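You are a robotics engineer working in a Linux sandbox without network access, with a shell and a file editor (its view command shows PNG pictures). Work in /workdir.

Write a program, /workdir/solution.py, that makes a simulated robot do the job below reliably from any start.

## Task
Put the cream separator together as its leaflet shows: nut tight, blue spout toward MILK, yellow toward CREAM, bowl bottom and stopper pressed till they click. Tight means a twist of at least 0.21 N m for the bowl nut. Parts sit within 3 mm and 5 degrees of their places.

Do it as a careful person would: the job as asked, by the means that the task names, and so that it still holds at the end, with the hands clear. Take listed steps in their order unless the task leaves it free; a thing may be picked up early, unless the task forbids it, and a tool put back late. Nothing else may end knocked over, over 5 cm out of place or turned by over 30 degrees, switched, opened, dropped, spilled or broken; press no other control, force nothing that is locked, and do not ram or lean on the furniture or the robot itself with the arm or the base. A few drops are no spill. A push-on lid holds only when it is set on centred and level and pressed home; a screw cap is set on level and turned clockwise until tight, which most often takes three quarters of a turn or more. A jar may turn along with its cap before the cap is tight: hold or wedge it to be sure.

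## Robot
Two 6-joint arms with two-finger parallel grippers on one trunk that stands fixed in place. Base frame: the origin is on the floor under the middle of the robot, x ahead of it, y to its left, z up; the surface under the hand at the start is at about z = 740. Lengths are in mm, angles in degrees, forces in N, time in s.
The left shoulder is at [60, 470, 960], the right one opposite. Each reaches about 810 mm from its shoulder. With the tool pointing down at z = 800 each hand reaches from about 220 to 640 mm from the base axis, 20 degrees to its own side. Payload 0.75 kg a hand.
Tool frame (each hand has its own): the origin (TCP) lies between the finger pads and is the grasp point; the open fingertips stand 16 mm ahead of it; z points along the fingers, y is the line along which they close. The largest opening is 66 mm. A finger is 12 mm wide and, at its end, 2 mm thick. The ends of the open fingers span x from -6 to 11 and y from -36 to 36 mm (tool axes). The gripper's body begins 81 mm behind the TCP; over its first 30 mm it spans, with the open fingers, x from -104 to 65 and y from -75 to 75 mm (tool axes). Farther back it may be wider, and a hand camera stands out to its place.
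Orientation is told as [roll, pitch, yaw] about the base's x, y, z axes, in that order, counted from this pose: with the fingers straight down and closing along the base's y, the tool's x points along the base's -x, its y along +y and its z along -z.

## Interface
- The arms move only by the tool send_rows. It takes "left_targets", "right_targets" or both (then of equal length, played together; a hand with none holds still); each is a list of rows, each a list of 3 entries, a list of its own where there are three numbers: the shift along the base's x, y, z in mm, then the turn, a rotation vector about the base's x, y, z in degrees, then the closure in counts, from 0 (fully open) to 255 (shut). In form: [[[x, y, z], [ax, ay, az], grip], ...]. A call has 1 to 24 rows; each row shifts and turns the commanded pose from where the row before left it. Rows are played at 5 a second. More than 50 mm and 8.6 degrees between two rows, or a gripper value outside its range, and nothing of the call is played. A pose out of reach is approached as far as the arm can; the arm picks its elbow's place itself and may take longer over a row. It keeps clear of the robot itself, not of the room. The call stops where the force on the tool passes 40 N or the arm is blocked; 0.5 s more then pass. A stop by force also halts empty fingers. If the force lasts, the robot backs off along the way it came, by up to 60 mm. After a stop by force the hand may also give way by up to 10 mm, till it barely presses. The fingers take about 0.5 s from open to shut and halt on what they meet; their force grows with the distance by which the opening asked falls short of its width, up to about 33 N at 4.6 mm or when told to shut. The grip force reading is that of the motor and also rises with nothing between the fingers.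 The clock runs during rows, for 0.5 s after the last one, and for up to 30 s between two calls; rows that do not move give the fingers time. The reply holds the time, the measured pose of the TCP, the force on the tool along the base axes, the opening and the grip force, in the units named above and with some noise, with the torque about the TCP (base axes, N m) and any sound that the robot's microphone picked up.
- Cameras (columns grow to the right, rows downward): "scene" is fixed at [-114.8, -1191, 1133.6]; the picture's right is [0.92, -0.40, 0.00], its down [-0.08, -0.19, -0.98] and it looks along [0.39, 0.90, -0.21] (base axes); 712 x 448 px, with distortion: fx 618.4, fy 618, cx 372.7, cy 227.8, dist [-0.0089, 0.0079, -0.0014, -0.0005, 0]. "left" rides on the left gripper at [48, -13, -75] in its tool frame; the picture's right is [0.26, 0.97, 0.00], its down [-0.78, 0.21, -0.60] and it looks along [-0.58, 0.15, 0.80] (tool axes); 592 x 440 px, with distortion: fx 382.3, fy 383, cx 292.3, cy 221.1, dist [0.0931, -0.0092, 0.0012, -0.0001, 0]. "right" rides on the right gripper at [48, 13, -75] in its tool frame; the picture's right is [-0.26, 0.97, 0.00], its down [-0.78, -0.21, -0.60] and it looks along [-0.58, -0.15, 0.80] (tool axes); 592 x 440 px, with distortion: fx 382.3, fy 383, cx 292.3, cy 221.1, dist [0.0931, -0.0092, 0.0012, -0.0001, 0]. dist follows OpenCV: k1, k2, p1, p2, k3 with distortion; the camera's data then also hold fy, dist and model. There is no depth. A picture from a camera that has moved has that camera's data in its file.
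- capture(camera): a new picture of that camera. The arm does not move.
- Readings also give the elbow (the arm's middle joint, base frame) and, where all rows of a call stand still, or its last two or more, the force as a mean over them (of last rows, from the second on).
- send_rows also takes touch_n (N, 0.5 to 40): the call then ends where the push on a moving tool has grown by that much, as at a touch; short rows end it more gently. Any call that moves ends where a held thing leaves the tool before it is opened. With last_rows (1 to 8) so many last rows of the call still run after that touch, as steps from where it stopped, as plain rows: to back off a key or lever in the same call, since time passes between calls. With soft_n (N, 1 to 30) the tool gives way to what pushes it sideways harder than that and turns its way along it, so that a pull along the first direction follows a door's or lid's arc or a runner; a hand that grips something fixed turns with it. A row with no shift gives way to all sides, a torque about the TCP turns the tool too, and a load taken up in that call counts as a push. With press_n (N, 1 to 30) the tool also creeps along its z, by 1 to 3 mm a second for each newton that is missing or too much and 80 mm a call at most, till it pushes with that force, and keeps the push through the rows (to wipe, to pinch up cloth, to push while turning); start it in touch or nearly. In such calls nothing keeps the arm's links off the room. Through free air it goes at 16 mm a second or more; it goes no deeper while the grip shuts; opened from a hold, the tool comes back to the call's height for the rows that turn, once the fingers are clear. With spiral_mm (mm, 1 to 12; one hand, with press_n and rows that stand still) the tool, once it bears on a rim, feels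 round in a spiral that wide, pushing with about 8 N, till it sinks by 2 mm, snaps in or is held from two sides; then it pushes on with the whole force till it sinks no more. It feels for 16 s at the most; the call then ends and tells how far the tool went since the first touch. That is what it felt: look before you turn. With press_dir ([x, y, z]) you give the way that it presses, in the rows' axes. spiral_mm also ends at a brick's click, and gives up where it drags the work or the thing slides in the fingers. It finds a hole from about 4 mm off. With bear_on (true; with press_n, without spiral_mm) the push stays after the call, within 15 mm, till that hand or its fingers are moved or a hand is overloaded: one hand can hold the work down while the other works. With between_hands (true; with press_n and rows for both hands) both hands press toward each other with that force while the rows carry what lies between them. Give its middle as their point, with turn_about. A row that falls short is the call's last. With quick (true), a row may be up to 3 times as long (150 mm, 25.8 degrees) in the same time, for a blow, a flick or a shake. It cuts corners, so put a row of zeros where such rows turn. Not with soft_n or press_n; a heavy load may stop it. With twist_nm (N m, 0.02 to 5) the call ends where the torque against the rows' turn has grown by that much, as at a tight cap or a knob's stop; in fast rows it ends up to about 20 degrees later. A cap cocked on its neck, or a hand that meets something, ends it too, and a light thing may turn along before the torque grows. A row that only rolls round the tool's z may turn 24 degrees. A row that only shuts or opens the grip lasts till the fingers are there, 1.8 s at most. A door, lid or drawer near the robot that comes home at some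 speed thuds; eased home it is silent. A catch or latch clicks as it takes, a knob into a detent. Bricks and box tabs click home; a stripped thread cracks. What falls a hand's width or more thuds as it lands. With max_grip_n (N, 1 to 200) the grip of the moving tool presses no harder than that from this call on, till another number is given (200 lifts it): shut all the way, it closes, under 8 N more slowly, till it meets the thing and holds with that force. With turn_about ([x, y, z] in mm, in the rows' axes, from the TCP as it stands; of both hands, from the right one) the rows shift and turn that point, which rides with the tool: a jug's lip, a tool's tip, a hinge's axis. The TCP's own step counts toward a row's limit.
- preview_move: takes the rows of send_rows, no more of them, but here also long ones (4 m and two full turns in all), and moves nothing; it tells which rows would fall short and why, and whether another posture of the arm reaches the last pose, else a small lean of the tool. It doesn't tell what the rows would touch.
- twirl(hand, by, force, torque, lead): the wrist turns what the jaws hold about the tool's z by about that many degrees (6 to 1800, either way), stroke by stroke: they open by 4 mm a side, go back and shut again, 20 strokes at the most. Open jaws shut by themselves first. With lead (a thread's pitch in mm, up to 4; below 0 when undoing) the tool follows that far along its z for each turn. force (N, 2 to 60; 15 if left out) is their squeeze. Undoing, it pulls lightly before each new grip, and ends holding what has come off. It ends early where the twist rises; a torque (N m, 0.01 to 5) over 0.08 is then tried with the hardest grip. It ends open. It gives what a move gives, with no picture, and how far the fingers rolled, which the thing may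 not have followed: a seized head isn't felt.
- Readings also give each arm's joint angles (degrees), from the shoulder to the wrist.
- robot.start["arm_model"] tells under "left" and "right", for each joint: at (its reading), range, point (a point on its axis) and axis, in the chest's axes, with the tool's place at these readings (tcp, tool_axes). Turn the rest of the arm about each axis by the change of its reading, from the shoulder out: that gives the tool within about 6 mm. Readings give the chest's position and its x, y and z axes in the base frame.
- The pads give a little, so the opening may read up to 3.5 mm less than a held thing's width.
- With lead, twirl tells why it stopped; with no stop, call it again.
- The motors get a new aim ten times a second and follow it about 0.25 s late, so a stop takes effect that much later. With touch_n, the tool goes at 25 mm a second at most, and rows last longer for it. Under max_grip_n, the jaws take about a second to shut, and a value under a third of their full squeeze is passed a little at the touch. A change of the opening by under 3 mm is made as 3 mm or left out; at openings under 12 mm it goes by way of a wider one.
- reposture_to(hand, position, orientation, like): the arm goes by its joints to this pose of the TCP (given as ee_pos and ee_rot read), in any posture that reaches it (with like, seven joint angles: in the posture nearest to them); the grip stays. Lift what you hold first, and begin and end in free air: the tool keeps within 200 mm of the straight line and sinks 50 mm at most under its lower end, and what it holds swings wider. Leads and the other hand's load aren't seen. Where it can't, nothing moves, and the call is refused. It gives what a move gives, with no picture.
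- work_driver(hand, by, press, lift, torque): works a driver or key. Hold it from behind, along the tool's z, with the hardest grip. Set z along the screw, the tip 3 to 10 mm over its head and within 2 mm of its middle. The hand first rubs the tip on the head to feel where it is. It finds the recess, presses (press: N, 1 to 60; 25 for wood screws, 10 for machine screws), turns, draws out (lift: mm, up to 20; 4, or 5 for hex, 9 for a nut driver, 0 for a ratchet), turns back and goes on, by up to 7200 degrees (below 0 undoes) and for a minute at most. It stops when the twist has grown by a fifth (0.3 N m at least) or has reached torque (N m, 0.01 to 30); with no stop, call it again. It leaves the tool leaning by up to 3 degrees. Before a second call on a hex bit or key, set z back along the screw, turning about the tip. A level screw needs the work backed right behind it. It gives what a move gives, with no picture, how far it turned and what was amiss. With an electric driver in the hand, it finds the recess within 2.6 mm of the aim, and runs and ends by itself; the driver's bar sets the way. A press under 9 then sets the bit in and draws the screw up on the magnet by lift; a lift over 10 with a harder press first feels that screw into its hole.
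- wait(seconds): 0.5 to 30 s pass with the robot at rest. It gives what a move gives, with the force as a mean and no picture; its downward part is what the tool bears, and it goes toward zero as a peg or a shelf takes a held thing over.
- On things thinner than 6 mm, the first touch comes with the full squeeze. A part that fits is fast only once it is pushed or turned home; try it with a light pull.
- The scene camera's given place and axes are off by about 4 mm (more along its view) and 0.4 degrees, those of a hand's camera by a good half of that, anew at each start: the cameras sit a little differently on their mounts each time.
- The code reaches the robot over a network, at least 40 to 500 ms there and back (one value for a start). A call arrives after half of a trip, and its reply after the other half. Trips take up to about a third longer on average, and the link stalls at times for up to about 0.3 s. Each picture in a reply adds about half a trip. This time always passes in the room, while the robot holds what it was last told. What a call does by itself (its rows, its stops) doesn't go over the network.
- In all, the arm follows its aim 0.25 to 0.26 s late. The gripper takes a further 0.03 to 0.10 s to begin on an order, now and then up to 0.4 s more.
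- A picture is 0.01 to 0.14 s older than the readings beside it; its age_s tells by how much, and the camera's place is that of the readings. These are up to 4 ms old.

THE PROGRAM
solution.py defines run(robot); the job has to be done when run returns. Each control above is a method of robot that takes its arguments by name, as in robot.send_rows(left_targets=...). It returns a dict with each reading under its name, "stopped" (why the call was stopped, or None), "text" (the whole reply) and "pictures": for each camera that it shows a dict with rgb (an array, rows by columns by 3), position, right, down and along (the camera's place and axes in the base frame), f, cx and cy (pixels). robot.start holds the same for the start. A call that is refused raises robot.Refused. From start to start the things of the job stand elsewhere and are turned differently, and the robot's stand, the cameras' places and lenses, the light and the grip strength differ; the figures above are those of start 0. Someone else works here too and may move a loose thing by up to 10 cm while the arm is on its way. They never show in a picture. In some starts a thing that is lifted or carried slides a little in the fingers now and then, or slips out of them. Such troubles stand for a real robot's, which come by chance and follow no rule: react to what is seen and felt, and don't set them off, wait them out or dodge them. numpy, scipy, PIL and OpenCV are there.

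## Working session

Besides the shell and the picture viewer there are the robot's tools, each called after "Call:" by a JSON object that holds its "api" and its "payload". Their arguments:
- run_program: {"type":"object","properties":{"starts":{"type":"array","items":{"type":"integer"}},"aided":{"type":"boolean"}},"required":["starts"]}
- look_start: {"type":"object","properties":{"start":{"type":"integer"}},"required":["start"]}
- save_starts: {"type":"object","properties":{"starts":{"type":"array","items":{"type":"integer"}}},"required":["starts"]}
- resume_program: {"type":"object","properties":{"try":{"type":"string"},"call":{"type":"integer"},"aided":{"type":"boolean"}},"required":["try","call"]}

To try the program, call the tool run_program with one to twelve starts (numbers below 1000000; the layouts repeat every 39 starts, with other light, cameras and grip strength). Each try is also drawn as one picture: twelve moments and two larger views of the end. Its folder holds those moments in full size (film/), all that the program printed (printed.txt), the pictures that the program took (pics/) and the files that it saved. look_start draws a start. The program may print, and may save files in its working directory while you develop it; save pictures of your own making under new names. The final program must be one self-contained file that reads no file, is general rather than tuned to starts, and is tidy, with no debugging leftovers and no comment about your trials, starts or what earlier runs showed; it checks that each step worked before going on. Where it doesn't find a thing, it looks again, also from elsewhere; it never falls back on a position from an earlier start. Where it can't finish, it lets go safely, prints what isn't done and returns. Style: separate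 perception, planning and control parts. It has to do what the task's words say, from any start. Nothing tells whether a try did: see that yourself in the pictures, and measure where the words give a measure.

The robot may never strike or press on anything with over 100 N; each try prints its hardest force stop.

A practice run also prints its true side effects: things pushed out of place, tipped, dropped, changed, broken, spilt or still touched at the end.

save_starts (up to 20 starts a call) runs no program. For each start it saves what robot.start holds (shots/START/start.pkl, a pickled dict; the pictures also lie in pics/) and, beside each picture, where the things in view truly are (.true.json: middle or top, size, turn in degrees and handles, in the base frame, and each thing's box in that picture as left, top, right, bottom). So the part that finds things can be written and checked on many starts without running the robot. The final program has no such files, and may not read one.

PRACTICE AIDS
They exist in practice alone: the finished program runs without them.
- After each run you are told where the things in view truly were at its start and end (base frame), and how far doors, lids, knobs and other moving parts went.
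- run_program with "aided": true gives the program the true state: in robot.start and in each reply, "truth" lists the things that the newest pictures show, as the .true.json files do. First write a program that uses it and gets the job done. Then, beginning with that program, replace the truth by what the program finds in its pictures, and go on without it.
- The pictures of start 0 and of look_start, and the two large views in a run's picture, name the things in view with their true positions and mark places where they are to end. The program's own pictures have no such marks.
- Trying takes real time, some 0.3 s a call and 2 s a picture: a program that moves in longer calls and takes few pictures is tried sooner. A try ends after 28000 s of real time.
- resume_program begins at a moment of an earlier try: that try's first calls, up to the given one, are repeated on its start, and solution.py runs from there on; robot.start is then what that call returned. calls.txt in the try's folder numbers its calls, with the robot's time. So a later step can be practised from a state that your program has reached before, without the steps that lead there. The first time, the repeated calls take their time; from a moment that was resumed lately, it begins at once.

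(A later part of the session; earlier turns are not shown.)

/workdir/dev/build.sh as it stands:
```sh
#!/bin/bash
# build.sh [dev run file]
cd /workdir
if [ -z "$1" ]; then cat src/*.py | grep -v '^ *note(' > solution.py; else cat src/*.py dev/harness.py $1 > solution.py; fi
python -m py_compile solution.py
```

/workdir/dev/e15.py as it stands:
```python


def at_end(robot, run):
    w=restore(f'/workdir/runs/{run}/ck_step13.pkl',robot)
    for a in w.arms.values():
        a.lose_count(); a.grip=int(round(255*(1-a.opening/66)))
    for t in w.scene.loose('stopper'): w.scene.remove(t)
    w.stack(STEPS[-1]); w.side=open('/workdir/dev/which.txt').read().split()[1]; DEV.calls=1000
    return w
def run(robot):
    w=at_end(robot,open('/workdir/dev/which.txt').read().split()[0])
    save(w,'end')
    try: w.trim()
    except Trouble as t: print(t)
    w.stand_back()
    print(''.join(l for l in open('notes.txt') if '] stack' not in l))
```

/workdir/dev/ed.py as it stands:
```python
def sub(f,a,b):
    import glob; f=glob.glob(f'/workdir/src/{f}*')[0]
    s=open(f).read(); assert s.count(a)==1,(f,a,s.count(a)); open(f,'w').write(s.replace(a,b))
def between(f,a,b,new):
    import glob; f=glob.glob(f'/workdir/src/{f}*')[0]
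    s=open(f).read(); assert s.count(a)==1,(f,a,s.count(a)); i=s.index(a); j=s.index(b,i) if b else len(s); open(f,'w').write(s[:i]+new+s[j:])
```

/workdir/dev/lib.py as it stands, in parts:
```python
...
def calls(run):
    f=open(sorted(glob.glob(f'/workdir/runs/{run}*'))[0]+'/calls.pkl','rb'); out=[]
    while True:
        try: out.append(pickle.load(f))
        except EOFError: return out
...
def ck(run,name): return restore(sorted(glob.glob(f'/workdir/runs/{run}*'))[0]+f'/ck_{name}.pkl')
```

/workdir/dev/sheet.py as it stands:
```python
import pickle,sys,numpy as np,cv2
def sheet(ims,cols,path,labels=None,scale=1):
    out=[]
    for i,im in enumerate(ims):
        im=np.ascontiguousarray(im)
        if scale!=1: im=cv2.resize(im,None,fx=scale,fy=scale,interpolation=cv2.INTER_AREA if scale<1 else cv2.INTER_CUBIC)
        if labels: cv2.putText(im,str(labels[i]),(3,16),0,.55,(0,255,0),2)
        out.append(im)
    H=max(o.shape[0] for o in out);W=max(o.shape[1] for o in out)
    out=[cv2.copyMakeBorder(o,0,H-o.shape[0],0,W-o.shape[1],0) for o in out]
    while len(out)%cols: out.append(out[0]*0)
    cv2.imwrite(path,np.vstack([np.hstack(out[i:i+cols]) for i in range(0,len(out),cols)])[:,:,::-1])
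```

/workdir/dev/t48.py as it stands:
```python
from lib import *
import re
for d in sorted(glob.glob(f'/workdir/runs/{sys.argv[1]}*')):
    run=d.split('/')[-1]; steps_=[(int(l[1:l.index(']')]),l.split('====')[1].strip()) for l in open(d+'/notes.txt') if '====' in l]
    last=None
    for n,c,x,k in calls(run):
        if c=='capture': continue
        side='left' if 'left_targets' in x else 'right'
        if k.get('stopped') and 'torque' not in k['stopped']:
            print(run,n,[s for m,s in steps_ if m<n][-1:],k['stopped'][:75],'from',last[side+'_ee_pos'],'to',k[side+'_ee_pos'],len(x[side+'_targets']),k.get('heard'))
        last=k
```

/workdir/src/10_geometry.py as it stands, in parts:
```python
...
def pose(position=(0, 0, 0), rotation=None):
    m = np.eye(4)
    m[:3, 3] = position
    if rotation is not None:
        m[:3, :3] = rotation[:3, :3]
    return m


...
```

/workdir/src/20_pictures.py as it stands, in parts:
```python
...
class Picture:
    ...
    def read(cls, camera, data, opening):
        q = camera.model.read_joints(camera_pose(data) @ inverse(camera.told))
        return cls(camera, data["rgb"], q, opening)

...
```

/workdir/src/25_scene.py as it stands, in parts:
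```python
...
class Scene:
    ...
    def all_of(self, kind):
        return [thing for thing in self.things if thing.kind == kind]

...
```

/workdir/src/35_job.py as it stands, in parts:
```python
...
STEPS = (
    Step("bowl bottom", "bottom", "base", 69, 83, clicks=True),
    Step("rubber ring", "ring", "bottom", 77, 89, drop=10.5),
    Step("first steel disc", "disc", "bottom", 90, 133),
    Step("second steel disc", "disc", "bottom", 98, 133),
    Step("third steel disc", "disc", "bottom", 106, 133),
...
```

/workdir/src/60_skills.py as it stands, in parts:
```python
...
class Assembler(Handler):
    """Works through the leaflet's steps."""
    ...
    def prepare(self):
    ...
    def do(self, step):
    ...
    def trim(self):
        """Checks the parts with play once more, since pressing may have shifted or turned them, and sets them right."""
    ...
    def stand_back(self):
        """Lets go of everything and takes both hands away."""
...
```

```bash
cd /workdir; export OMP_NUM_THREADS=1; python - <<'E'
exec(open('dev/ed.py').read())
between('60','def run(robot):',None,'''def run(robot):
    assembler = Assembler(robot)
    left = [step.name for step in STEPS] + ["last check"]
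    try:
        assembler.prepare()
        for step in STEPS:
            assembler.do(step)
            left.pop(0)
        assembler.trim()
        left.pop(0)
    except Trouble as trouble:
        print(trouble)
    finally:
        assembler.stand_back()
        print("Not done: " + ", ".join(left) if left else "The separator is put together.")
''')
E
dev/build.sh dev/e15.py; cat dev/which.txt
```

```text
033_start117 right
```

Call:
{"api": "resume_program", "payload": {"try": "033_start117", "call": 920}}

```text
start 117: the program ran to its end; ended at 1610 s after 54 calls; force stops 0; side effects: none; picture: runs/035_start117/film.png
truly, at the start (base frame, mm): rubber ring middle [272.0, 305.0, 751.0], turned -81.0 degrees; steel disc middle [456.0, 379.0, 751.0], turned 152.0 degrees; steel disc middle [385.0, 261.0, 751.0], turned -90.0 degrees; steel disc middle [637.0, 286.0, 751.0], turned 32.0 degrees; brass top disc middle [496.0, 257.0, 751.0], turned 28.0 degrees; bowl hood middle [540.0, 8.0, 772.0], turned -6.0 degrees; blue milk spout middle [279.0, -182.0, 772.0], turned 94.0 degrees; yellow cream spout middle [489.0, -175.0, 766.0], turned -7.0 degrees; float chamber middle [286.0, -364.0, 759.0], turned -61.0 degrees; orange float middle [630.0, -311.0, 752.0], turned -43.0 degrees; milk can middle [468.0, -335.0, 779.0], turned -80.0 degrees; bowl bottom middle [400.0, 118.0, 786.0], turned -177.0 degrees; bowl nut middle [253.0, 65.0, 747.0], turned 67.0 degrees; can stopper middle [448.0, -88.0, 750.0], turned -121.0 degrees; stopper holder middle [260.0, 0.0, 751.0], turned -90.0 degrees; ring rest middle [272.0, 305.0, 744.0], turned -81.0 degrees
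truly, at the end (base frame, mm): blue milk spout middle [420.0, 25.0, 830.0], turned -89.0 degrees; yellow cream spout middle [420.0, -24.0, 882.0], turned -91.0 degrees; float chamber middle [419.0, -1.0, 921.0], turned 140.0 degrees; milk can middle [418.0, -2.0, 968.0], turned -41.0 degrees; can stopper middle [418.0, -2.0, 987.0], turned -115.0 degrees; ring rest middle [272.0, 306.0, 744.0], turned -81.0 degrees
[1000] checkpoint end call=1000 t=0.61
[1006] checked 
[1006] checked2 
[1006] misses blue=[-0.04  1.14 -0.75] yellow=[  1.32   2.45 -23.75] chamber=[ 2.17  2.98 -0.  ] float=[4.09 3.44 0.  ] can=[ 2.12  2.57 -0.  ]
[1006] swivel side=right angle=23.75 tilt=30.00 hand=[ 0.32  0.38 -0.87]
[1014] swivelled miss=[-2.87  1.27 -0.02 -0.14  0.28  0.09] f=[-3.4 -2.5  1.2]
[1024] checked 
[1024] checked2 
[1024] misses blue=[0.85 1.13 0.75] yellow=[ 2.2   2.12 -1.  ] chamber=[ 2.59  2.64 -0.  ] float=[4.51 3.09 0.  ] can=[ 2.87  1.93 -0.  ]
[1027] before grip there=True fresh=True s=0.74 share=0.49 off=[-0. -0. -0. -0.  0.  0.] votes=0.00
[1030] before grip there=True fresh=True s=0.60 share=0.22 off=[ 0.01  0.11  0.2   0.17  0.21 -0.  ] votes=0.00
[1033] at grip miss=[ 0.45 -0.1   0.79 -0.07  0.01  0.09]
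[1034] closed miss=[ 0.45 -0.09  0.59 -0.06  0.01 -0.01] opening=21.40 width=22 f=[ 1.1 -0.4  4.2]
[1035] held scores=[0.38 0.36] moved=[ 0.01  0.55 -0.17 -0.07 -0.04  0.  ]
[1039] centred at=[ -2.01  -0.43 189.98] aim=[ -1.92  -1.17 190.96] f=[-0.2  0.  -4.4]
[1041] centred at=[ -1.45  -0.66 189.47] aim=[ -0.98  -0.42 190.96] f=[ 4.9 -4.6 -0.6]
[1052] checked 
[1052] checked2 
[1052] misses blue=[0.62 1.23 0.5 ] yellow=[ 0.04  0.47 -0.5 ] chamber=[-0.71 -0.63 -0.  ] float=[ 1.21 -0.17  0.  ] can=[-1.69 -1.13 -0.  ]
```

View /workdir/runs/035_start117/film.png

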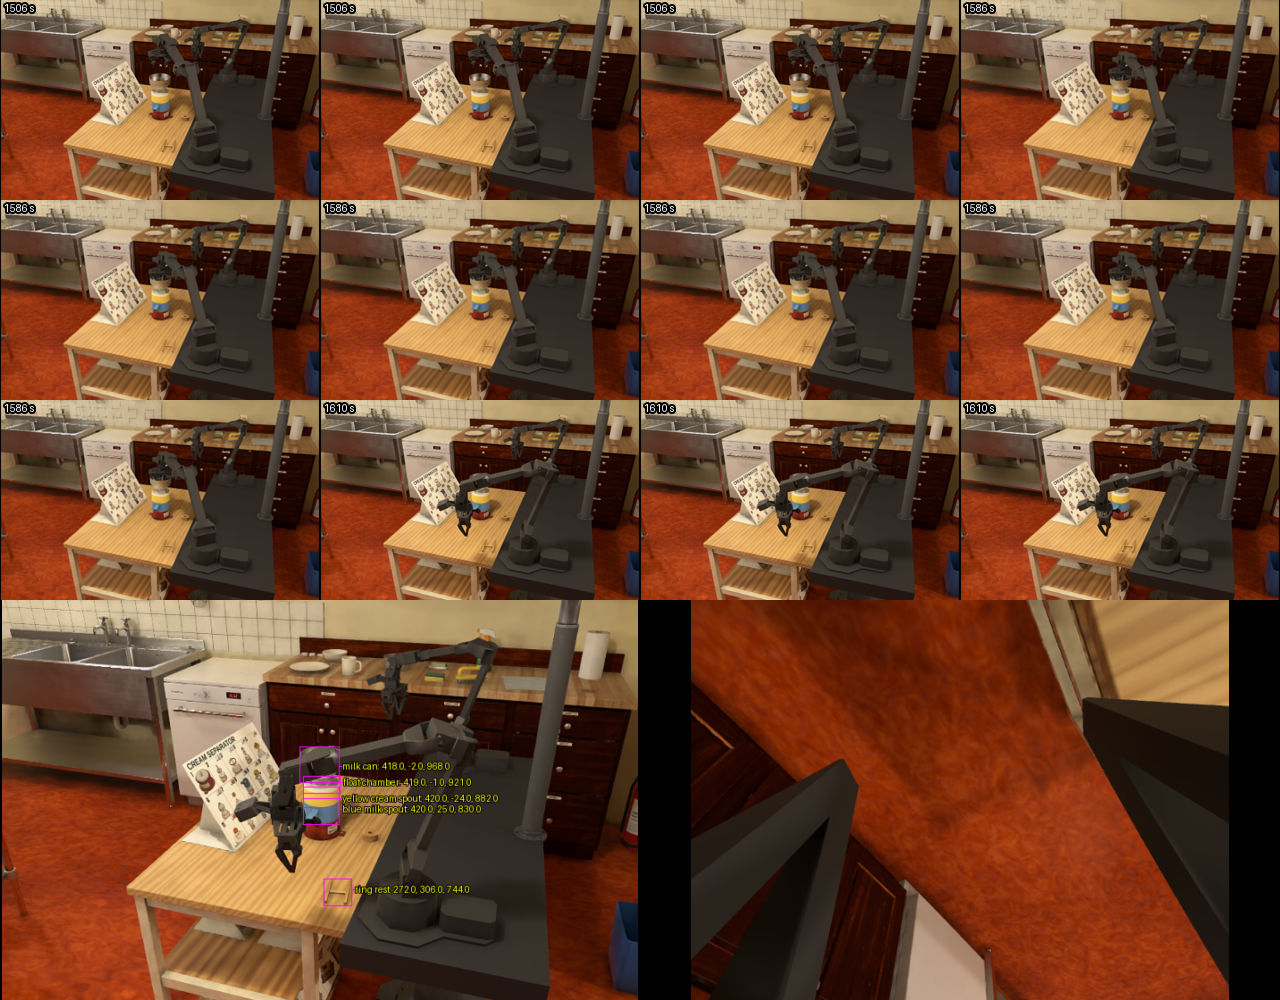

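```bash
cd /workdir; cat dev/t42.py; cat dev/t16.py
```

```text
from lib import *
run=sys.argv[1]
for k in (0,1,2,6,7,8,9,10):
    w=ck(run,f'step{k}')
    st=w.scene.all_of('stopper')[0]
    p=w.planner
    res=[]
    for side in HANDS:
        for h in holds('stopper'):
            hand,c=p.pick(side,st,h)
            if np.isfinite(c): res.append((round(float(c+h.cost),1),side,h.grip.middle,round(np.arccos(-h.hand[2,2])/DEG),round(np.arcsin(hand[2,1])/DEG)))
    print(k,sorted(res)[:6])
from t10 import *
for s in [int(a) for a in sys.argv[1:]] or range(39):
    cams,things,base=fake(s); out=[]; t0=time.time(); base.placed=True
    small=[t for t in things if t.kind in('nut','float','stopper')]; rows={t:[] for t in small}
    for k,step in enumerate(STEPS):
        for t in small:
            if not t.placed and t in things and k in (0,1,2,6,7,8,9,10,11,12,13): rows[t].append(Planner(cams,things).pick_cost(t))
        c=[t for t in things if t.kind==step.kind and not t.placed and getattr(t,'brass',False)==('brass' in step.name)]
        if c: things.remove(c[0])
        n=Thing(step.kind,seat_of(step,base,np.pi/2),None); n.placed=True; things.append(n)
    print(s,base.place[:2].astype(int),' | '.join(f"{t.kind[:3]} {(t.place-base.place)[:2].astype(int)} "+''.join('-' if not np.isfinite(c) else str(min(9,int(c))) for c in rows[t]) for t in small),flush=True)
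```

```bash
cd /workdir/dev; export OMP_NUM_THREADS=1; (timeout 550 python t16.py 1 8 13 19 20 21 23 > /tmp/a.txt 2>&1 &) ; timeout 550 python t16.py 18 25 34 24 26 27 29 30 31 35 > /tmp/b.txt 2>&1; sleep 5; cat /tmp/a.txt /tmp/b.txt
```

```text
Traceback (most recent call last):
  File "/workdir/dev/t16.py", line 3, in <module>
    cams,things,base=fake(s); out=[]; t0=time.time(); base.placed=True
                     ~~~~^^^
  File "/workdir/dev/t10.py", line 5, in fake
    st=pickle.load(open(f'shots/{s}/start.pkl','rb')); cams={}
                   ~~~~^^^^^^^^^^^^^^^^^^^^^^^^^^^^^
FileNotFoundError: [Errno 2] No such file or directory: 'shots/1/start.pkl'
Traceback (most recent call last):
  File "/workdir/dev/t16.py", line 3, in <module>
    cams,things,base=fake(s); out=[]; t0=time.time(); base.placed=True
                     ~~~~^^^
  File "/workdir/dev/t10.py", line 5, in fake
    st=pickle.load(open(f'shots/{s}/start.pkl','rb')); cams={}
                   ~~~~^^^^^^^^^^^^^^^^^^^^^^^^^^^^^
FileNotFoundError: [Errno 2] No such file or directory: 'shots/18/start.pkl'
```

```bash
cd /workdir; export OMP_NUM_THREADS=1; (timeout 550 python dev/t16.py 1 8 13 19 20 21 23 > /tmp/a.txt 2>&1 &) ; timeout 550 python dev/t16.py 18 25 34 24 26 27 29 30 31 35 > /tmp/b.txt 2>&1; sleep 5; cat /tmp/a.txt /tmp/b.txt
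```

```text
1 [420 -50] flo [ 161 -174] 000000000 | nut [-62  59] 01112 | sto [103 -13] 33333344444
8 [470 -50] flo [ 137 -237] 000000000 | nut [148 377] 00000 | sto [185  55] 3---55-----
13 [420   0] flo [97 60] 111222222 | nut [-35 325] 00000 | sto [177  -7] 66666666666
19 [ 420 -200] flo [-79  43] 000011133 | nut [167  46] 11111 | sto [40 62] 10000000000
20 [ 420 -300] flo [146 -47] 000000000 | nut [126 133] 00000 | sto [103 -70] 22222222222
21 [ 420 -200] flo [ 122 -178] 000000000 | nut [ 15 366] 00000 | sto [154 -51] 11111111111
23 [ 420 -100] flo [149 -87] 000000000 | nut [130  -6] 11111 | sto [ 39 128] 10000000000
18 [ 420 -100] flo [-27 159] 000000000 | nut [-78  28] 00012 | sto [132 124] 24445555555
25 [ 470 -150] flo [139 -17] 222222333 | nut [156  56] 55555 | sto [23  9] 122366-----
34 [ 470 -150] flo [81 69] 255------ | nut [146  57] 5555- | sto [  94 -198] 11111111111
24 [470 -50] flo [ 161 -131] 222222222 | nut [107 296] 00000 | sto [-112   12] 11111100000
26 [ 420 -100] flo [137  17] 222222566 | nut [-122  -59] 00000 | sto [-54  55] 22222235555
27 [420   0] flo [ 260 -296] 222222222 | nut [-36  76] 01112 | sto [ 50 142] 22222233333
29 [ 420 -100] flo [ 135 -147] 000000000 | nut [71 68] 25555 | sto [-214  -41] 11111111111
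30 [ 420 -100] flo [ 152 -179] 000000000 | nut [ 83 -68] 00000 | sto [159 -84] 22222222222
31 [ 420 -100] flo [150 -53] 111111111 | nut [-74 -68] 00000 | sto [-132   59] 10000011111
35 [ 420 -100] flo [129 -74] 000000000 | nut [105  56] 22337 | sto [-95  69] 22222233333
```

```bash
cd /workdir; dev/build.sh dev/full.py; cat dev/full.py; cp -r src src_v036
```

```text
(no output)
```

Call:
{"api": "run_program", "payload": {"starts": [175,176,177,179,180,182,183,185,186,187,191,164]}}

```text
start 175: the program ran to its end; ended at 955 s after 701 calls; force stops 0; side effects: none; picture: runs/036_start175/film.png
truly, at the start (base frame, mm): rubber ring middle [277.0, 113.0, 751.0], turned -82.0 degrees; steel disc middle [534.0, -1.0, 751.0], turned -124.0 degrees; steel disc middle [429.0, -12.0, 751.0], turned -172.0 degrees; steel disc middle [390.0, 168.0, 751.0], turned -117.0 degrees; brass top disc middle [491.0, -119.0, 751.0], turned -104.0 degrees; bowl hood middle [509.0, 145.0, 772.0], turned 102.0 degrees; blue milk spout middle [311.0, -369.0, 772.0], turned 78.0 degrees; yellow cream spout middle [504.0, -314.0, 766.0], turned -84.0 degrees; float chamber middle [335.0, -551.0, 759.0], turned 139.0 degrees; orange float middle [341.0, -157.0, 752.0], turned 115.0 degrees; milk can middle [571.0, -557.0, 779.0], turned 161.0 degrees; bowl bottom middle [282.0, -62.0, 786.0], turned -95.0 degrees; bowl nut middle [587.0, -154.0, 747.0], turned -8.0 degrees; can stopper middle [419.0, -124.0, 750.0], turned 75.0 degrees; ring rest middle [277.0, 113.0, 744.0], turned -82.0 degrees; stopper holder middle [260.0, -200.0, 751.0], turned -90.0 degrees
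truly, at the end (base frame, mm): blue milk spout middle [420.0, -176.0, 830.0], turned -90.0 degrees; yellow cream spout middle [420.0, -225.0, 882.0], turned -90.0 degrees; float chamber middle [420.0, -201.0, 921.0], turned -171.0 degrees; milk can middle [420.0, -200.0, 968.0], turned -150.0 degrees; can stopper middle [420.0, -200.0, 987.0], turned -143.0 degrees; stopper holder middle [260.0, -200.0, 751.0], turned -90.0 degrees
second steel disc: the part isn't where it was
third steel disc: the right arm: stopped in row 1 (right hand): the held thing left the tool; the commanded pose is now the measured one
The separator is put together.

start 176: the program ran to its end; ended at 1031 s after 636 calls; force stops 0; side effects: none; picture: runs/036_start176/film.png
truly, at the start (base frame, mm): rubber ring middle [249.0, -30.0, 751.0], turned -91.0 degrees; steel disc middle [407.0, -189.0, 751.0], turned -117.0 degrees; steel disc middle [402.0, -55.0, 751.0], turned -64.0 degrees; steel disc middle [256.0, 90.0, 751.0], turned -96.0 degrees; brass top disc middle [439.0, 69.0, 751.0], turned 180.0 degrees; bowl hood middle [613.0, 13.0, 772.0], turned 6.0 degrees; blue milk spout middle [296.0, -459.0, 772.0], turned 92.0 degrees; yellow cream spout middle [473.0, -470.0, 766.0], turned 9.0 degrees; float chamber middle [335.0, -631.0, 759.0], turned -99.0 degrees; orange float middle [566.0, -347.0, 752.0], turned 153.0 degrees; milk can middle [493.0, -651.0, 779.0], turned 13.0 degrees; bowl bottom middle [291.0, -191.0, 786.0], turned -103.0 degrees; bowl nut middle [546.0, -167.0, 747.0], turned 71.0 degrees; can stopper middle [484.0, -390.0, 751.0], turned 119.0 degrees; ring rest middle [249.0, -30.0, 744.0], turned -91.0 degrees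; stopper holder middle [260.0, -300.0, 751.0], turned -90.0 degrees
truly, at the end (base frame, mm): bowl hood middle [420.0, -299.0, 854.0], turned -125.0 degrees; blue milk spout middle [420.0, -275.0, 830.0], turned -90.0 degrees; yellow cream spout middle [420.0, -324.0, 882.0], turned -90.0 degrees; float chamber middle [421.0, -300.0, 921.0], turned -49.0 degrees; orange float middle [419.0, -299.0, 927.0], turned 133.0 degrees; milk can middle [420.0, -301.0, 968.0], turned 63.0 degrees; can stopper middle [420.0, -301.0, 987.0], turned -17.0 degrees; stopper holder middle [260.0, -300.0, 751.0], turned -90.0 degrees
The separator is put together.

start 177: the program ran to its end; ended at 994 s after 745 calls; force stops 0; side effects: none; picture: runs/036_start177/film.png
truly, at the start (base frame, mm): rubber ring middle [280.0, 118.0, 751.0], turned -123.0 degrees; steel disc middle [546.0, -81.0, 751.0], turned 124.0 degrees; steel disc middle [653.0, 154.0, 751.0], turned 75.0 degrees; steel disc middle [395.0, -3.0, 751.0], turned -16.0 degrees; brass top disc middle [429.0, -107.0, 751.0], turned 127.0 degrees; bowl hood middle [498.0, 49.0, 772.0], turned -96.0 degrees; blue milk spout middle [289.0, -370.0, 772.0], turned 91.0 degrees; yellow cream spout middle [430.0, -384.0, 766.0], turned -90.0 degrees; float chamber middle [311.0, -540.0, 759.0], turned 2.0 degrees; orange float middle [542.0, -378.0, 752.0], turned 80.0 degrees; milk can middle [614.0, -528.0, 779.0], turned 154.0 degrees; bowl bottom middle [281.0, -77.0, 786.0], turned -8.0 degrees; bowl nut middle [435.0, 166.0, 747.0], turned 115.0 degrees; can stopper middle [532.0, -262.0, 751.0], turned 107.0 degrees; ring rest middle [280.0, 118.0, 744.0], turned -123.0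 degrees; stopper holder middle [260.0, -200.0, 751.0], turned -90.0 degrees
truly, at the end (base frame, mm): blue milk spout middle [420.0, -176.0, 830.0], turned -89.0 degrees; yellow cream spout middle [422.0, -225.0, 882.0], turned -91.0 degrees; float chamber middle [422.0, -200.0, 921.0], turned 53.0 degrees; milk can middle [421.0, -200.0, 968.0], turned -164.0 degrees; can stopper middle [421.0, -200.0, 987.0], turned -153.0 degrees; stopper holder middle [260.0, -200.0, 751.0], turned -90.0 degrees
yellow spout: the part stands askew in its seat
float chamber: the part stands askew in its seat
float: the part stands askew in its seat
The separator is put together.

start 179: the program ran to its end; ended at 1134 s after 710 calls; force stops 0; side effects: none; picture: runs/036_start179/film.png
truly, at the start (base frame, mm): rubber ring middle [271.0, 172.0, 751.0], turned -104.0 degrees; steel disc middle [565.0, 41.0, 751.0], turned -167.0 degrees; steel disc middle [396.0, 180.0, 751.0], turned -54.0 degrees; steel disc middle [389.0, 288.0, 751.0], turned 5.0 degrees; brass top disc middle [656.0, 230.0, 751.0], turned -85.0 degrees; bowl hood middle [523.0, 169.0, 772.0], turned 81.0 degrees; blue milk spout middle [295.0, -290.0, 772.0], turned 97.0 degrees; yellow cream spout middle [457.0, -275.0, 766.0], turned -95.0 degrees; float chamber middle [275.0, -477.0, 759.0], turned -88.0 degrees; orange float middle [569.0, -187.0, 752.0], turned 58.0 degrees; milk can middle [607.0, -413.0, 779.0], turned -98.0 degrees; bowl bottom middle [301.0, 13.0, 786.0], turned 176.0 degrees; bowl nut middle [550.0, -106.0, 747.0], turned 15.0 degrees; can stopper middle [416.0, 30.0, 750.0], turned 91.0 degrees; ring rest middle [271.0, 172.0, 744.0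], turned -104.0 degrees; stopper holder middle [260.0, -100.0, 751.0], turned -90.0 degrees
truly, at the end (base frame, mm): blue milk spout middle [420.0, -75.0, 830.0], turned -90.0 degrees; yellow cream spout middle [420.0, -125.0, 882.0], turned -90.0 degrees; float chamber middle [421.0, -101.0, 921.0], turned -38.0 degrees; milk can middle [421.0, -99.0, 968.0], turned -62.0 degrees; can stopper middle [421.0, -99.0, 987.0], turned 107.0 degrees; ring rest middle [271.0, 172.0, 744.0], turned -104.0 degrees
stopper: the part isn't where it was
The separator is put together.

start 180: the program ran to its end; ended at 1286 s after 855 calls; force stops 0; side effects: none; picture: runs/036_start180/film.png
truly, at the start (base frame, mm): rubber ring middle [322.0, 226.0, 751.0], turned -93.0 degrees; steel disc middle [428.0, 38.0, 751.0], turned -89.0 degrees; steel disc middle [589.0, -9.0, 751.0], turned 25.0 degrees; steel disc middle [592.0, 130.0, 751.0], turned 9.0 degrees; brass top disc middle [704.0, 336.0, 751.0], turned -166.0 degrees; bowl hood middle [451.0, 179.0, 772.0], turned -164.0 degrees; blue milk spout middle [340.0, -234.0, 772.0], turned 90.0 degrees; yellow cream spout middle [506.0, -219.0, 766.0], turned -81.0 degrees; float chamber middle [365.0, -411.0, 759.0], turned 63.0 degrees; orange float middle [631.0, -181.0, 752.0], turned -53.0 degrees; milk can middle [642.0, -409.0, 779.0], turned 2.0 degrees; bowl bottom middle [303.0, 69.0, 786.0], turned -93.0 degrees; bowl nut middle [577.0, 246.0, 747.0], turned 29.0 degrees; can stopper middle [362.0, -81.0, 750.0], turned -171.0 degrees; ring rest middle [322.0, 226.0, 744.0], turned -93.0 degrees; stopper holder middle [310.0, -50.0, 751.0], turned -90.0 degrees
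truly, at the end (base frame, mm): blue milk spout middle [470.0, -26.0, 830.0], turned -90.0 degrees; yellow cream spout middle [469.0, -75.0, 882.0], turned -90.0 degrees; float chamber middle [470.0, -51.0, 921.0], turned 163.0 degrees; milk can middle [470.0, -51.0, 968.0], turned 41.0 degrees; can stopper middle [470.0, -51.0, 987.0], turned -127.0 degrees; ring rest middle [322.0, 226.0, 744.0], turned -93.0 degrees
yellow spout: the fingers closed to 8.2 mm
The separator is put together.

start 182: the program ran to its end; ended at 2086 s after 1080 calls; force stops 0; side effects: none; picture: runs/036_start182/film.png
truly, at the start (base frame, mm): rubber ring middle [294.0, 184.0, 751.0], turned -91.0 degrees; steel disc middle [412.0, 23.0, 751.0], turned -117.0 degrees; steel disc middle [507.0, 98.0, 751.0], turned 91.0 degrees; steel disc middle [435.0, 238.0, 751.0], turned -84.0 degrees; brass top disc middle [531.0, 226.0, 751.0], turned 14.0 degrees; bowl hood middle [646.0, 204.0, 772.0], turned 25.0 degrees; blue milk spout middle [291.0, -297.0, 772.0], turned 81.0 degrees; yellow cream spout middle [442.0, -271.0, 766.0], turned -92.0 degrees; float chamber middle [286.0, -493.0, 759.0], turned -146.0 degrees; orange float middle [557.0, -83.0, 752.0], turned 38.0 degrees; milk can middle [609.0, -425.0, 779.0], turned 143.0 degrees; bowl bottom middle [296.0, 34.0, 786.0], turned 77.0 degrees; can stopper middle [339.0, -80.0, 750.0], turned 146.0 degrees; ring rest middle [294.0, 184.0, 744.0], turned -91.0 degrees; stopper holder middle [260.0, -100.0, 751.0], turned -90.0 degrees
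truly, at the end (base frame, mm): blue milk spout middle [420.0, -76.0, 830.0], turned -90.0 degrees; yellow cream spout middle [420.0, -125.0, 882.0], turned -90.0 degrees; float chamber middle [420.0, -99.0, 921.0], turned -96.0 degrees; milk can middle [421.0, -99.0, 968.0], turned 152.0 degrees; ring rest middle [294.0, 184.0, 744.0], turned -91.0 degrees
blue spout: the right arm: stopped in row 7 (right hand): the held thing left the tool; the commanded pose is now the measured one
blue spout: the right arm: row 5 (row 5: joint 6 at its end (1 is at the shoulder); short by 3.0 mm and 3.0 degrees)
blue spout: the right arm: stopped in row 4 (right hand): the held thing left the tool; the commanded pose is now the measured one
stopper: the right arm: stopped in row 20 (right hand): the held thing left the tool; the commanded pose is now the measured one
stopper: the part isn't to be seen
stopper: the part isn't to be seen
stopper: the part isn't to be seen
stopper: the part isn't to be seen
stopper: the part isn't to be seen
stopper: the part isn't to be seen
gave up on the stopper
Not done: stopper, last check

start 183: the program ran to its end; ended at 1397 s after 885 calls; force stops 0; side effects: none; picture: runs/036_start183/film.png
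truly, at the start (base frame, mm): rubber ring middle [249.0, 280.0, 751.0], turned -96.0 degrees; steel disc middle [533.0, -38.0, 751.0], turned -156.0 degrees; steel disc middle [393.0, 220.0, 751.0], turned -73.0 degrees; steel disc middle [394.0, 337.0, 751.0], turned -138.0 degrees; brass top disc middle [605.0, 348.0, 751.0], turned -89.0 degrees; bowl hood middle [532.0, 226.0, 772.0], turned -41.0 degrees; blue milk spout middle [271.0, -183.0, 772.0], turned 90.0 degrees; yellow cream spout middle [473.0, -179.0, 766.0], turned -90.0 degrees; float chamber middle [317.0, -392.0, 759.0], turned -167.0 degrees; orange float middle [680.0, -296.0, 752.0], turned -30.0 degrees; milk can middle [501.0, -342.0, 779.0], turned -90.0 degrees; bowl bottom middle [260.0, 102.0, 786.0], turned -97.0 degrees; bowl nut middle [384.0, 76.0, 747.0], turned 151.0 degrees; can stopper middle [471.0, 99.0, 750.0], turned -176.0 degrees; stopper holder middle [260.0, 0.0, 751.0], turned -90.0 degrees; ring rest middle [249.0, 280.0, 744.0], turned -96.0 degrees
truly, at the end (base frame, mm): blue milk spout middle [420.0, 23.0, 830.0], turned -91.0 degrees; yellow cream spout middle [421.0, -25.0, 882.0], turned -90.0 degrees; float chamber middle [420.0, -1.0, 921.0], turned -57.0 degrees; milk can middle [419.0, -1.0, 968.0], turned -50.0 degrees; can stopper middle [419.0, -1.0, 987.0], turned 29.0 degrees; ring rest middle [249.0, 280.0, 744.0], turned -96.0 degrees
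bowl hood: the part isn't where it was
blue spout: the fingers closed to 8.4 mm
blue spout: the part stands askew in its seat
stopper: the part isn't where it was
stopper: the part isn't where it was
stopper: something lies where the part was to be set down
stopper: there is no spot to set the part down
stopper: the left arm: stopped in row 11 (left hand): the held thing left the tool; the commanded pose is now the measured one
The separator is put together.

start 185: the program ran to its end; ended at 916 s after 688 calls; force stops 0; side effects: none; picture: runs/036_start185/film.png
truly, at the start (base frame, mm): rubber ring middle [263.0, 216.0, 751.0], turned -81.0 degrees; steel disc middle [546.0, -124.0, 751.0], turned 27.0 degrees; steel disc middle [392.0, 26.0, 751.0], turned -144.0 degrees; steel disc middle [513.0, 244.0, 751.0], turned -76.0 degrees; brass top disc middle [630.0, 239.0, 751.0], turned -28.0 degrees; bowl hood middle [400.0, 179.0, 772.0], turned 79.0 degrees; blue milk spout middle [279.0, -279.0, 772.0], turned 81.0 degrees; yellow cream spout middle [448.0, -269.0, 766.0], turned -91.0 degrees; float chamber middle [274.0, -454.0, 759.0], turned 160.0 degrees; orange float middle [555.0, -247.0, 752.0], turned -75.0 degrees; milk can middle [612.0, -441.0, 779.0], turned -15.0 degrees; bowl bottom middle [275.0, 36.0, 786.0], turned -94.0 degrees; bowl nut middle [491.0, -32.0, 747.0], turned 127.0 degrees; can stopper middle [249.0, -150.0, 750.0], turned -98.0 degrees; ring rest middle [263.0, 216.0, 744.0], turned -81.0 degrees; stopper holder middle [260.0, -100.0, 751.0], turned -90.0 degrees
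truly, at the end (base frame, mm): blue milk spout middle [420.0, -75.0, 830.0], turned -89.0 degrees; yellow cream spout middle [420.0, -125.0, 882.0], turned -89.0 degrees; float chamber middle [419.0, -102.0, 921.0], turned -159.0 degrees; milk can middle [420.0, -102.0, 968.0], turned 27.0 degrees; can stopper middle [420.0, -102.0, 987.0], turned 154.0 degrees; ring rest middle [263.0, 217.0, 744.0], turned -81.0 degrees
The separator is put together.

start 186: the program ran to its end; ended at 1150 s after 723 calls; force stops 0; side effects: none; picture: runs/036_start186/film.png
truly, at the start (base frame, mm): rubber ring middle [288.0, 213.0, 751.0], turned -103.0 degrees; steel disc middle [457.0, 17.0, 751.0], turned 73.0 degrees; steel disc middle [406.0, 145.0, 751.0], turned -89.0 degrees; steel disc middle [446.0, 256.0, 751.0], turned -130.0 degrees; brass top disc middle [646.0, 266.0, 751.0], turned -38.0 degrees; bowl hood middle [537.0, 135.0, 772.0], turned -25.0 degrees; blue milk spout middle [279.0, -262.0, 772.0], turned 100.0 degrees; yellow cream spout middle [455.0, -307.0, 766.0], turned 179.0 degrees; float chamber middle [365.0, -458.0, 759.0], turned -92.0 degrees; orange float middle [572.0, -279.0, 752.0], turned 0.0 degrees; milk can middle [539.0, -454.0, 779.0], turned 102.0 degrees; bowl bottom middle [291.0, 27.0, 786.0], turned 9.0 degrees; bowl nut middle [503.0, -168.0, 747.0], turned 23.0 degrees; can stopper middle [579.0, -141.0, 751.0], turned 4.0 degrees; ring rest middle [288.0, 213.0, 744.0], turned -103.0 degrees; stopper holder middle [260.0, -100.0, 751.0], turned -90.0 degrees
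truly, at the end (base frame, mm): blue milk spout middle [421.0, -76.0, 830.0], turned -90.0 degrees; yellow cream spout middle [420.0, -125.0, 882.0], turned -89.0 degrees; float chamber middle [420.0, -101.0, 921.0], turned -42.0 degrees; milk can middle [420.0, -102.0, 968.0], turned 152.0 degrees; can stopper middle [420.0, -102.0, 987.0], turned -115.0 degrees; ring rest middle [287.0, 212.0, 744.0], turned -102.0 degrees
second steel disc: the part isn't where it was
second steel disc: the part isn't where it was
blue spout: the right arm: stopped in row 4 (right hand): the held thing left the tool; the commanded pose is now the measured one
blue spout: the right arm: row 5 (row 5: joint 6 at its end (1 is at the shoulder); short by 1.0 mm and 3.0 degrees)
The separator is put together.

start 187: the program ran to its end; ended at 1307 s after 812 calls; force stops 0; side effects: none; picture: runs/036_start187/film.png
truly, at the start (base frame, mm): rubber ring middle [268.0, 177.0, 751.0], turned -93.0 degrees; steel disc middle [402.0, 52.0, 751.0], turned -84.0 degrees; steel disc middle [405.0, 189.0, 751.0], turned -17.0 degrees; steel disc middle [529.0, 237.0, 751.0], turned -154.0 degrees; brass top disc middle [277.0, 303.0, 751.0], turned -20.0 degrees; bowl hood middle [500.0, 6.0, 772.0], turned -83.0 degrees; blue milk spout middle [290.0, -284.0, 772.0], turned 90.0 degrees; yellow cream spout middle [450.0, -246.0, 766.0], turned -85.0 degrees; float chamber middle [376.0, -457.0, 759.0], turned 62.0 degrees; orange float middle [570.0, -153.0, 752.0], turned -15.0 degrees; milk can middle [605.0, -442.0, 779.0], turned -68.0 degrees; bowl bottom middle [291.0, 38.0, 786.0], turned 148.0 degrees; bowl nut middle [346.0, -168.0, 747.0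], turned 62.0 degrees; can stopper middle [324.0, -17.0, 751.0], turned -54.0 degrees; ring rest middle [268.0, 177.0, 744.0], turned -93.0 degrees; stopper holder middle [260.0, -100.0, 751.0], turned -90.0 degrees
truly, at the end (base frame, mm): blue milk spout middle [420.0, -76.0, 830.0], turned -90.0 degrees; yellow cream spout middle [421.0, -124.0, 882.0], turned -87.0 degrees; float chamber middle [421.0, -101.0, 921.0], turned 114.0 degrees; milk can middle [421.0, -101.0, 968.0], turned -8.0 degrees; can stopper middle [421.0, -101.0, 987.0], turned 119.0 degrees; ring rest middle [267.0, 177.0, 744.0], turned -93.0 degrees
float chamber: the part stands askew in its seat
milk can: the part stands askew in its seat
milk can: the part stands askew in its seat
The separator is put together.

start 191: the program ran to its end; ended at 1059 s after 760 calls; force stops 0; side effects: none; picture: runs/036_start191/film.png
truly, at the start (base frame, mm): rubber ring middle [253.0, 163.0, 751.0], turned -97.0 degrees; steel disc middle [403.0, -1.0, 751.0], turned -83.0 degrees; steel disc middle [382.0, 95.0, 751.0], turned -3.0 degrees; steel disc middle [350.0, 290.0, 751.0], turned -142.0 degrees; brass top disc middle [492.0, 275.0, 751.0], turned -113.0 degrees; bowl hood middle [522.0, 121.0, 772.0], turned -49.0 degrees; blue milk spout middle [257.0, -293.0, 772.0], turned 91.0 degrees; yellow cream spout middle [391.0, -276.0, 766.0], turned -93.0 degrees; float chamber middle [410.0, -456.0, 759.0], turned -45.0 degrees; orange float middle [549.0, -174.0, 752.0], turned 163.0 degrees; milk can middle [627.0, -409.0, 779.0], turned 176.0 degrees; bowl bottom middle [272.0, 44.0, 786.0], turned -93.0 degrees; bowl nut middle [525.0, -44.0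, 747.0], turned 36.0 degrees; can stopper middle [325.0, -74.0, 750.0], turned -176.0 degrees; ring rest middle [253.0, 163.0, 744.0], turned -97.0 degrees; stopper holder middle [260.0, -100.0, 751.0], turned -90.0 degrees
truly, at the end (base frame, mm): blue milk spout middle [419.0, -76.0, 830.0], turned -89.0 degrees; yellow cream spout middle [420.0, -124.0, 882.0], turned -89.0 degrees; float chamber middle [420.0, -99.0, 921.0], turned 7.0 degrees; milk can middle [420.0, -100.0, 968.0], turned -153.0 degrees; can stopper middle [420.0, -100.0, 987.0], turned 108.0 degrees; ring rest middle [252.0, 162.0, 744.0], turned -97.0 degrees
bowl bottom: the part isn't where it was
first steel disc: the right arm: stopped in row 4 (right hand): the held thing left the tool; the commanded pose is now the measured one
The separator is put together.

start 164: the program ran to its end; ended at 1320 s after 1069 calls; force stops 0; side effects: none; picture: runs/036_start164/film.png
truly, at the start (base frame, mm): rubber ring middle [311.0, 189.0, 751.0], turned -108.0 degrees; steel disc middle [617.0, -105.0, 751.0], turned 83.0 degrees; steel disc middle [456.0, 192.0, 751.0], turned 175.0 degrees; steel disc middle [433.0, 345.0, 751.0], turned -91.0 degrees; brass top disc middle [523.0, 283.0, 751.0], turned -103.0 degrees; bowl hood middle [583.0, 117.0, 772.0], turned -163.0 degrees; blue milk spout middle [307.0, -198.0, 772.0], turned 89.0 degrees; yellow cream spout middle [481.0, -219.0, 766.0], turned -78.0 degrees; float chamber middle [342.0, -401.0, 759.0], turned -77.0 degrees; orange float middle [607.0, -287.0, 752.0], turned 136.0 degrees; milk can middle [568.0, -439.0, 779.0], turned -32.0 degrees; bowl bottom middle [409.0, 52.0, 786.0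], turned 106.0 degrees; bowl nut middle [618.0, 327.0, 747.0], turned 143.0 degrees; can stopper middle [613.0, 16.0, 750.0], turned 79.0 degrees; ring rest middle [311.0, 189.0, 744.0], turned -108.0 degrees; stopper holder middle [310.0, -50.0, 751.0], turned -90.0 degrees
truly, at the end (base frame, mm): blue milk spout middle [469.0, -27.0, 830.0], turned -87.0 degrees; yellow cream spout middle [471.0, -76.0, 882.0], turned -91.0 degrees; float chamber middle [472.0, -51.0, 921.0], turned -117.0 degrees; milk can middle [472.0, -51.0, 968.0], turned 29.0 degrees; can stopper middle [472.0, -51.0, 987.0], turned 133.0 degrees; ring rest middle [310.0, 190.0, 744.0], turned -108.0 degrees
blue spout: the fingers closed to 8.6 mm
yellow spout: the fingers closed to 8.5 mm
float chamber: the part stands askew in its seat
float: the part stands askew in its seat
milk can: the right arm: stopped in row 7 (right hand): the held thing left the tool; the commanded pose is now the measured one
The separator is put together.
```

```bash
cd /workdir; sed -n '/==== stopper/,$p' runs/036_start182/notes.txt | cut -c1-220 | head -60
```

```text
[805] ==== stopper 
[805] plan direct=0.39 relay=False side=right tilt=45.00
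[808] before grip there=True fresh=True s=0.51 share=0.46 off=[ 0.89 -0.94  1.96 -0.34 -0.17  0.15] votes=0.00
[811] before grip there=True fresh=True s=0.42 share=0.49 off=[ 0.54 -0.38  1.18 -0.29 -0.14 -0.04] votes=0.00
[814] at grip miss=[ 0.09 -0.52 -0.17 -0.05 -0.05  0.06]
[815] closed miss=[-0.54 -0.51 -0.93 -0.05  0.23 -0.05] opening=18.80 width=18.40 f=[-1.3 -0.5  3.7]
[817] held scores=[0.7  0.63] moved=[-0.26  1.38  1.16 -0.45 -0.22 -0.01]
[818] reply stopped=stopped in row 20 (right hand): the held thing left the tool; the commanded pose is now the measured one heard=thud
[818] TROUBLE why=the right arm: stopped in row 20 (right hand): the held thing left the tool; the commanded pose is now the measured one
[820] reply heard=thud
[825] near support=None share=None off=None
[825] seated off=None
[827] near support=0.21 share=1.00 off=[-2.64 -1.09 -0.51  4.15 -3.16  0.  ]
[827] seated off=None
[829] near support=0.14 share=1.00 off=[ 0.72 -0.51  2.27 -3.93 -3.07  0.  ]
[829] seated off=None
[829] search missing=['stopper'] spot=[ 555. -270.  745.]
[831] searched missing=['stopper']
[831] search missing=['stopper'] spot=[480. -20. 745.]
[834] searched missing=['stopper']
[834] search missing=['stopper'] spot=[ 355. -295.  745.]
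[837] searched missing=['stopper']
[837] search missing=['stopper'] spot=[ 530. -145.  745.]
[839] searched missing=['stopper']
[839] search missing=['stopper'] spot=[330. -45. 745.]
[842] searched missing=['stopper']
[842] search missing=['stopper'] spot=[ 255. -170.  745.]
[844] searched missing=['stopper']
[844] search missing=['stopper'] spot=[ 255. -370.  745.]
[846] searched missing=['stopper']
[846] search missing=['stopper'] spot=[ 605. -420.  745.]
[848] searched missing=['stopper']
[848] search missing=['stopper'] spot=[ 430. -395.  745.]
[850] searched missing=['stopper']
[850] search missing=['stopper'] spot=[ 355. -170.  745.]
[852] searched missing=['stopper']
[852] search missing=['stopper'] spot=[555. -70. 745.]
[855] searched missing=['stopper']
[855] search missing=['stopper'] spot=[655. 205. 745.]
[858] searched missing=['stopper']
[858] search missing=['stopper'] spot=[ 280. -495.  745.]
[861] searched missing=['stopper']
[861] search missing=['stopper'] spot=[480. 105. 745.]
[864] searched missing=['stopper']
[864] TROUBLE why=the part isn't to be seen
[866] near support=None share=None off=None
[866] seated off=None
[868] near support=0.17 share=0.89 off=[ 1.2  -0.3  -1.61  3.81 -4.33  0.  ]
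[868] seated off=None
[871] near support=0.12 share=1.00 off=[ 1.01 -1.42 -0.14 -5.15  3.48  0.  ]
[871] seated off=None
[871] search missing=['stopper'] spot=[405.   5. 745.]
[874] searched missing=['stopper']
[874] search missing=['stopper'] spot=[ 480. -170.  745.]
[877] searched missing=['stopper']
[877] search missing=['stopper'] spot=[ 330. -145.  745.]
[879] searched missing=['stopper']
[879] search missing=['stopper'] spot=[530. -95. 745.]
[881] searched missing=['stopper']
[881] search missing=['stopper'] spot=[280. -20. 745.]
```

View /workdir/runs/036_start182/film.png

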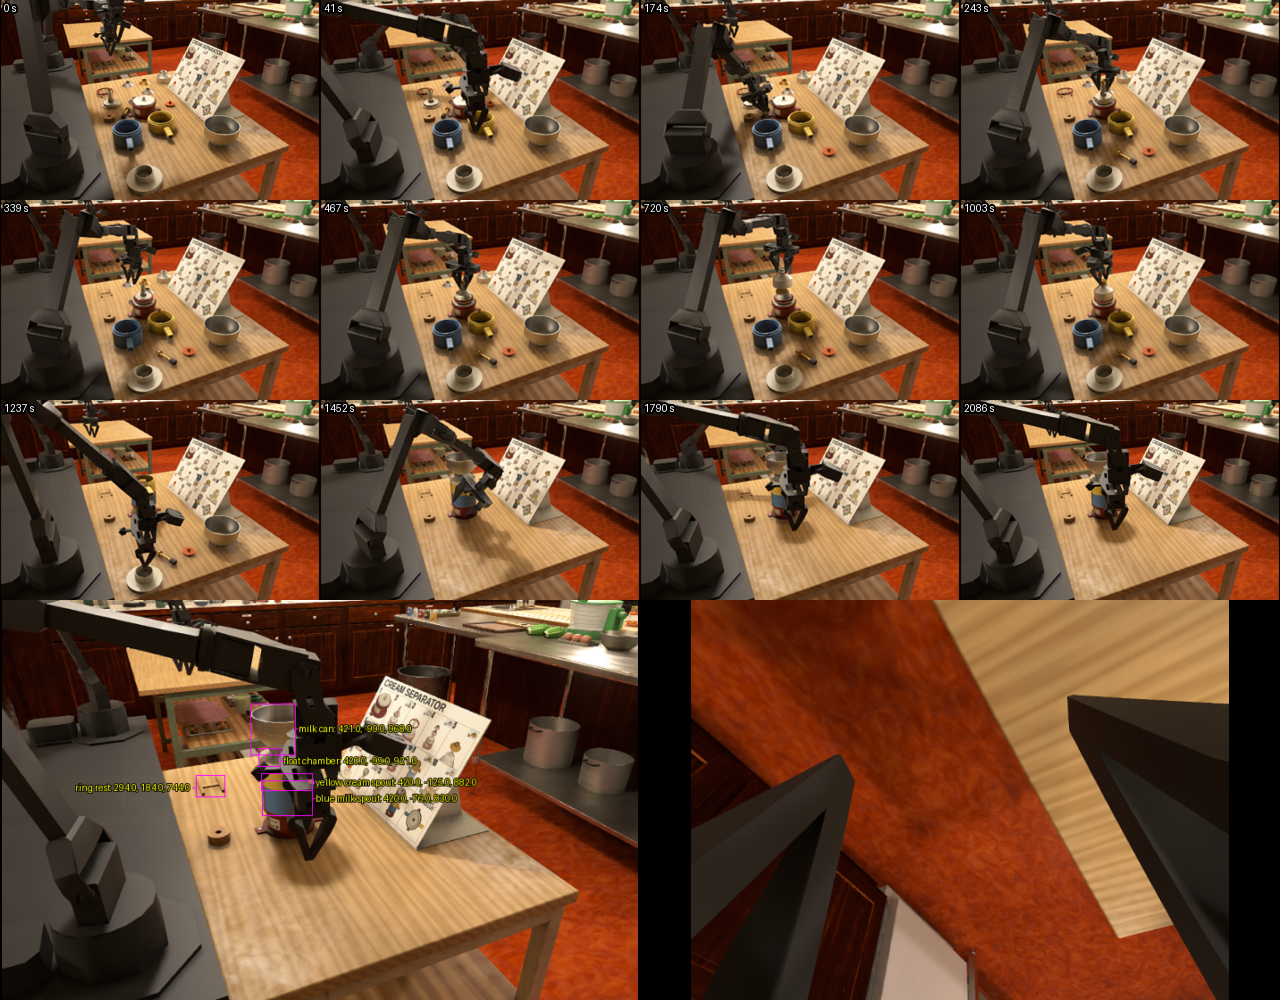

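```bash
cd /workdir/dev; export OMP_NUM_THREADS=1; cat > t59.py <<'E'
from lib import *
w=ck('036_start182','step13')
print(w.scene.all_of('stopper')[0].pose[:3], w.base.place)
for n,c,a,k in calls('036_start182'):
    if 811<=n<=823 and c=='send_rows':
        print(n,len(a.get('right_targets',[])),k['time_s'],k['right_ee_pos'],k['right_ee_rot'],k['right_opening'],k.get('heard'),k['stopped'])
        if n==818:
            p=np.array(prev); 
            for r in a['right_targets']: p=p+r[0]; print('   ',p,np.round(r[1],1))
        prev=k['right_ee_pos']
E
python t59.py; ls ../runs/036_start182/film; cat ../runs/036_start182/printed.txt | tail -5; python t48.py 2>/dev/null | tail -50
```

```text
[[   0.1     0.89    0.44  366.11]
 [   0.07    0.44   -0.9  -391.07]
 [  -0.99    0.12   -0.02  751.53]] [420.96 -98.33 739.95]
812 1 1364.5 [413.7, -478.8, 769.5] [-6.1, 48.2, -69.7] 33.9 None None
813 1 1365.6 [411.1, -474.8, 765.4] [-6.0, 48.2, -69.8] 33.9 None None
814 1 1366.7 [409.3, -472.1, 760.8] [-6.2, 48.3, -69.8] 33.9 None None
815 1 1368.0 [408.7, -472.1, 760.0] [-6.6, 48.4, -70.2] 18.8 None None
816 5 1369.9 [414.6, -480.8, 785.9] [-6.7, 48.4, -70.0] 18.8 None None
818 24 1375.9 [559.3, -293.7, 1150.7] [5.4, -51.8, 6.5] 0.0 thud stopped in row 20 (right hand): the held thing left the tool; the commanded pose is now the measured one
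    [ 427.03 -476.2   791.96] [-3.6 -4.5  3.7]
    [ 438.3  -472.73  799.76] [-3.1 -4.2  3.4]
    [ 450.14 -468.68  809.25] [-3.  -4.4  3.3]
    [ 462.29 -463.89  820.15] [-2.9 -4.5  3.3]
    [ 474.61 -458.28  832.51] [-2.7 -4.6  3.4]
    [ 486.82 -451.76  846.31] [-2.6 -4.7  3.3]
    [ 498.83 -444.3   861.62] [-2.5 -4.7  3.3]
    [ 510.43 -435.86  878.44] [-2.4 -4.8  3.3]
    [ 521.44 -426.46  896.79] [-2.2 -4.9  3.3]
    [ 531.63 -416.09  916.62] [-2.1 -4.9  3.3]
    [ 540.79 -404.81  937.9 ] [-2.  -5.   3.2]
    [ 548.74 -392.7   960.58] [-1.9 -5.1  3.2]
    [ 555.26 -379.84  984.59] [-1.7 -5.1  3.1]
    [ 560.18 -366.36 1009.84] [-1.6 -5.1  3.1]
    [ 563.33 -352.4  1036.23] [-1.5 -5.2  3.1]
    [ 564.57 -338.12 1063.65] [-1.4 -5.2  3. ]
    [ 563.77 -323.7  1091.98] [-1.3 -5.3  2.9]
    [ 560.83 -309.34 1121.08] [-1.1 -5.3  2.9]
    [ 555.68 -295.24 1150.8 ] [-1.  -5.3  2.8]
    [ 551.12 -286.31 1170.38] [-0.6 -3.5  1.8]
    [ 548.27 -281.61 1181.  ] [-0.3 -1.9  0.9]
    [ 538.16 -254.22 1153.06] [-1.3  3.9  3.3]
    [ 523.95 -229.31 1144.75] [-0.6  1.5  3.4]
    [ 508.31 -205.35 1136.53] [-0.7  1.4  3.4]
819 1 1377.0 [559.4, -293.7, 1150.9] [5.3, -51.9, 6.6] 0.0 None None
820 1 1378.3 [559.3, -293.7, 1150.8] [5.3, -51.9, 6.6] 30.0 thud None
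821 1 1379.4 [553.7, -294.7, 1152.7] [5.4, -51.7, 6.5] 30.0 None None
822 1 1380.5 [544.4, -297.2, 1163.0] [5.0, -51.9, 6.7] 30.0 None None
823 3 1382.0 [523.1, -299.4, 1177.4] [5.7, -51.7, 6.6] 30.0 None None
00_0s.png
01_41s.png
02_174s.png
03_243s.png
04_339s.png
05_467s.png
06_720s.png
07_1003s.png
08_1237s.png
09_1452s.png
10_1790s.png
11_2086s.png
stopper: the part isn't to be seen
stopper: the part isn't to be seen
stopper: the part isn't to be seen
gave up on the stopper
Not done: stopper, last check
```

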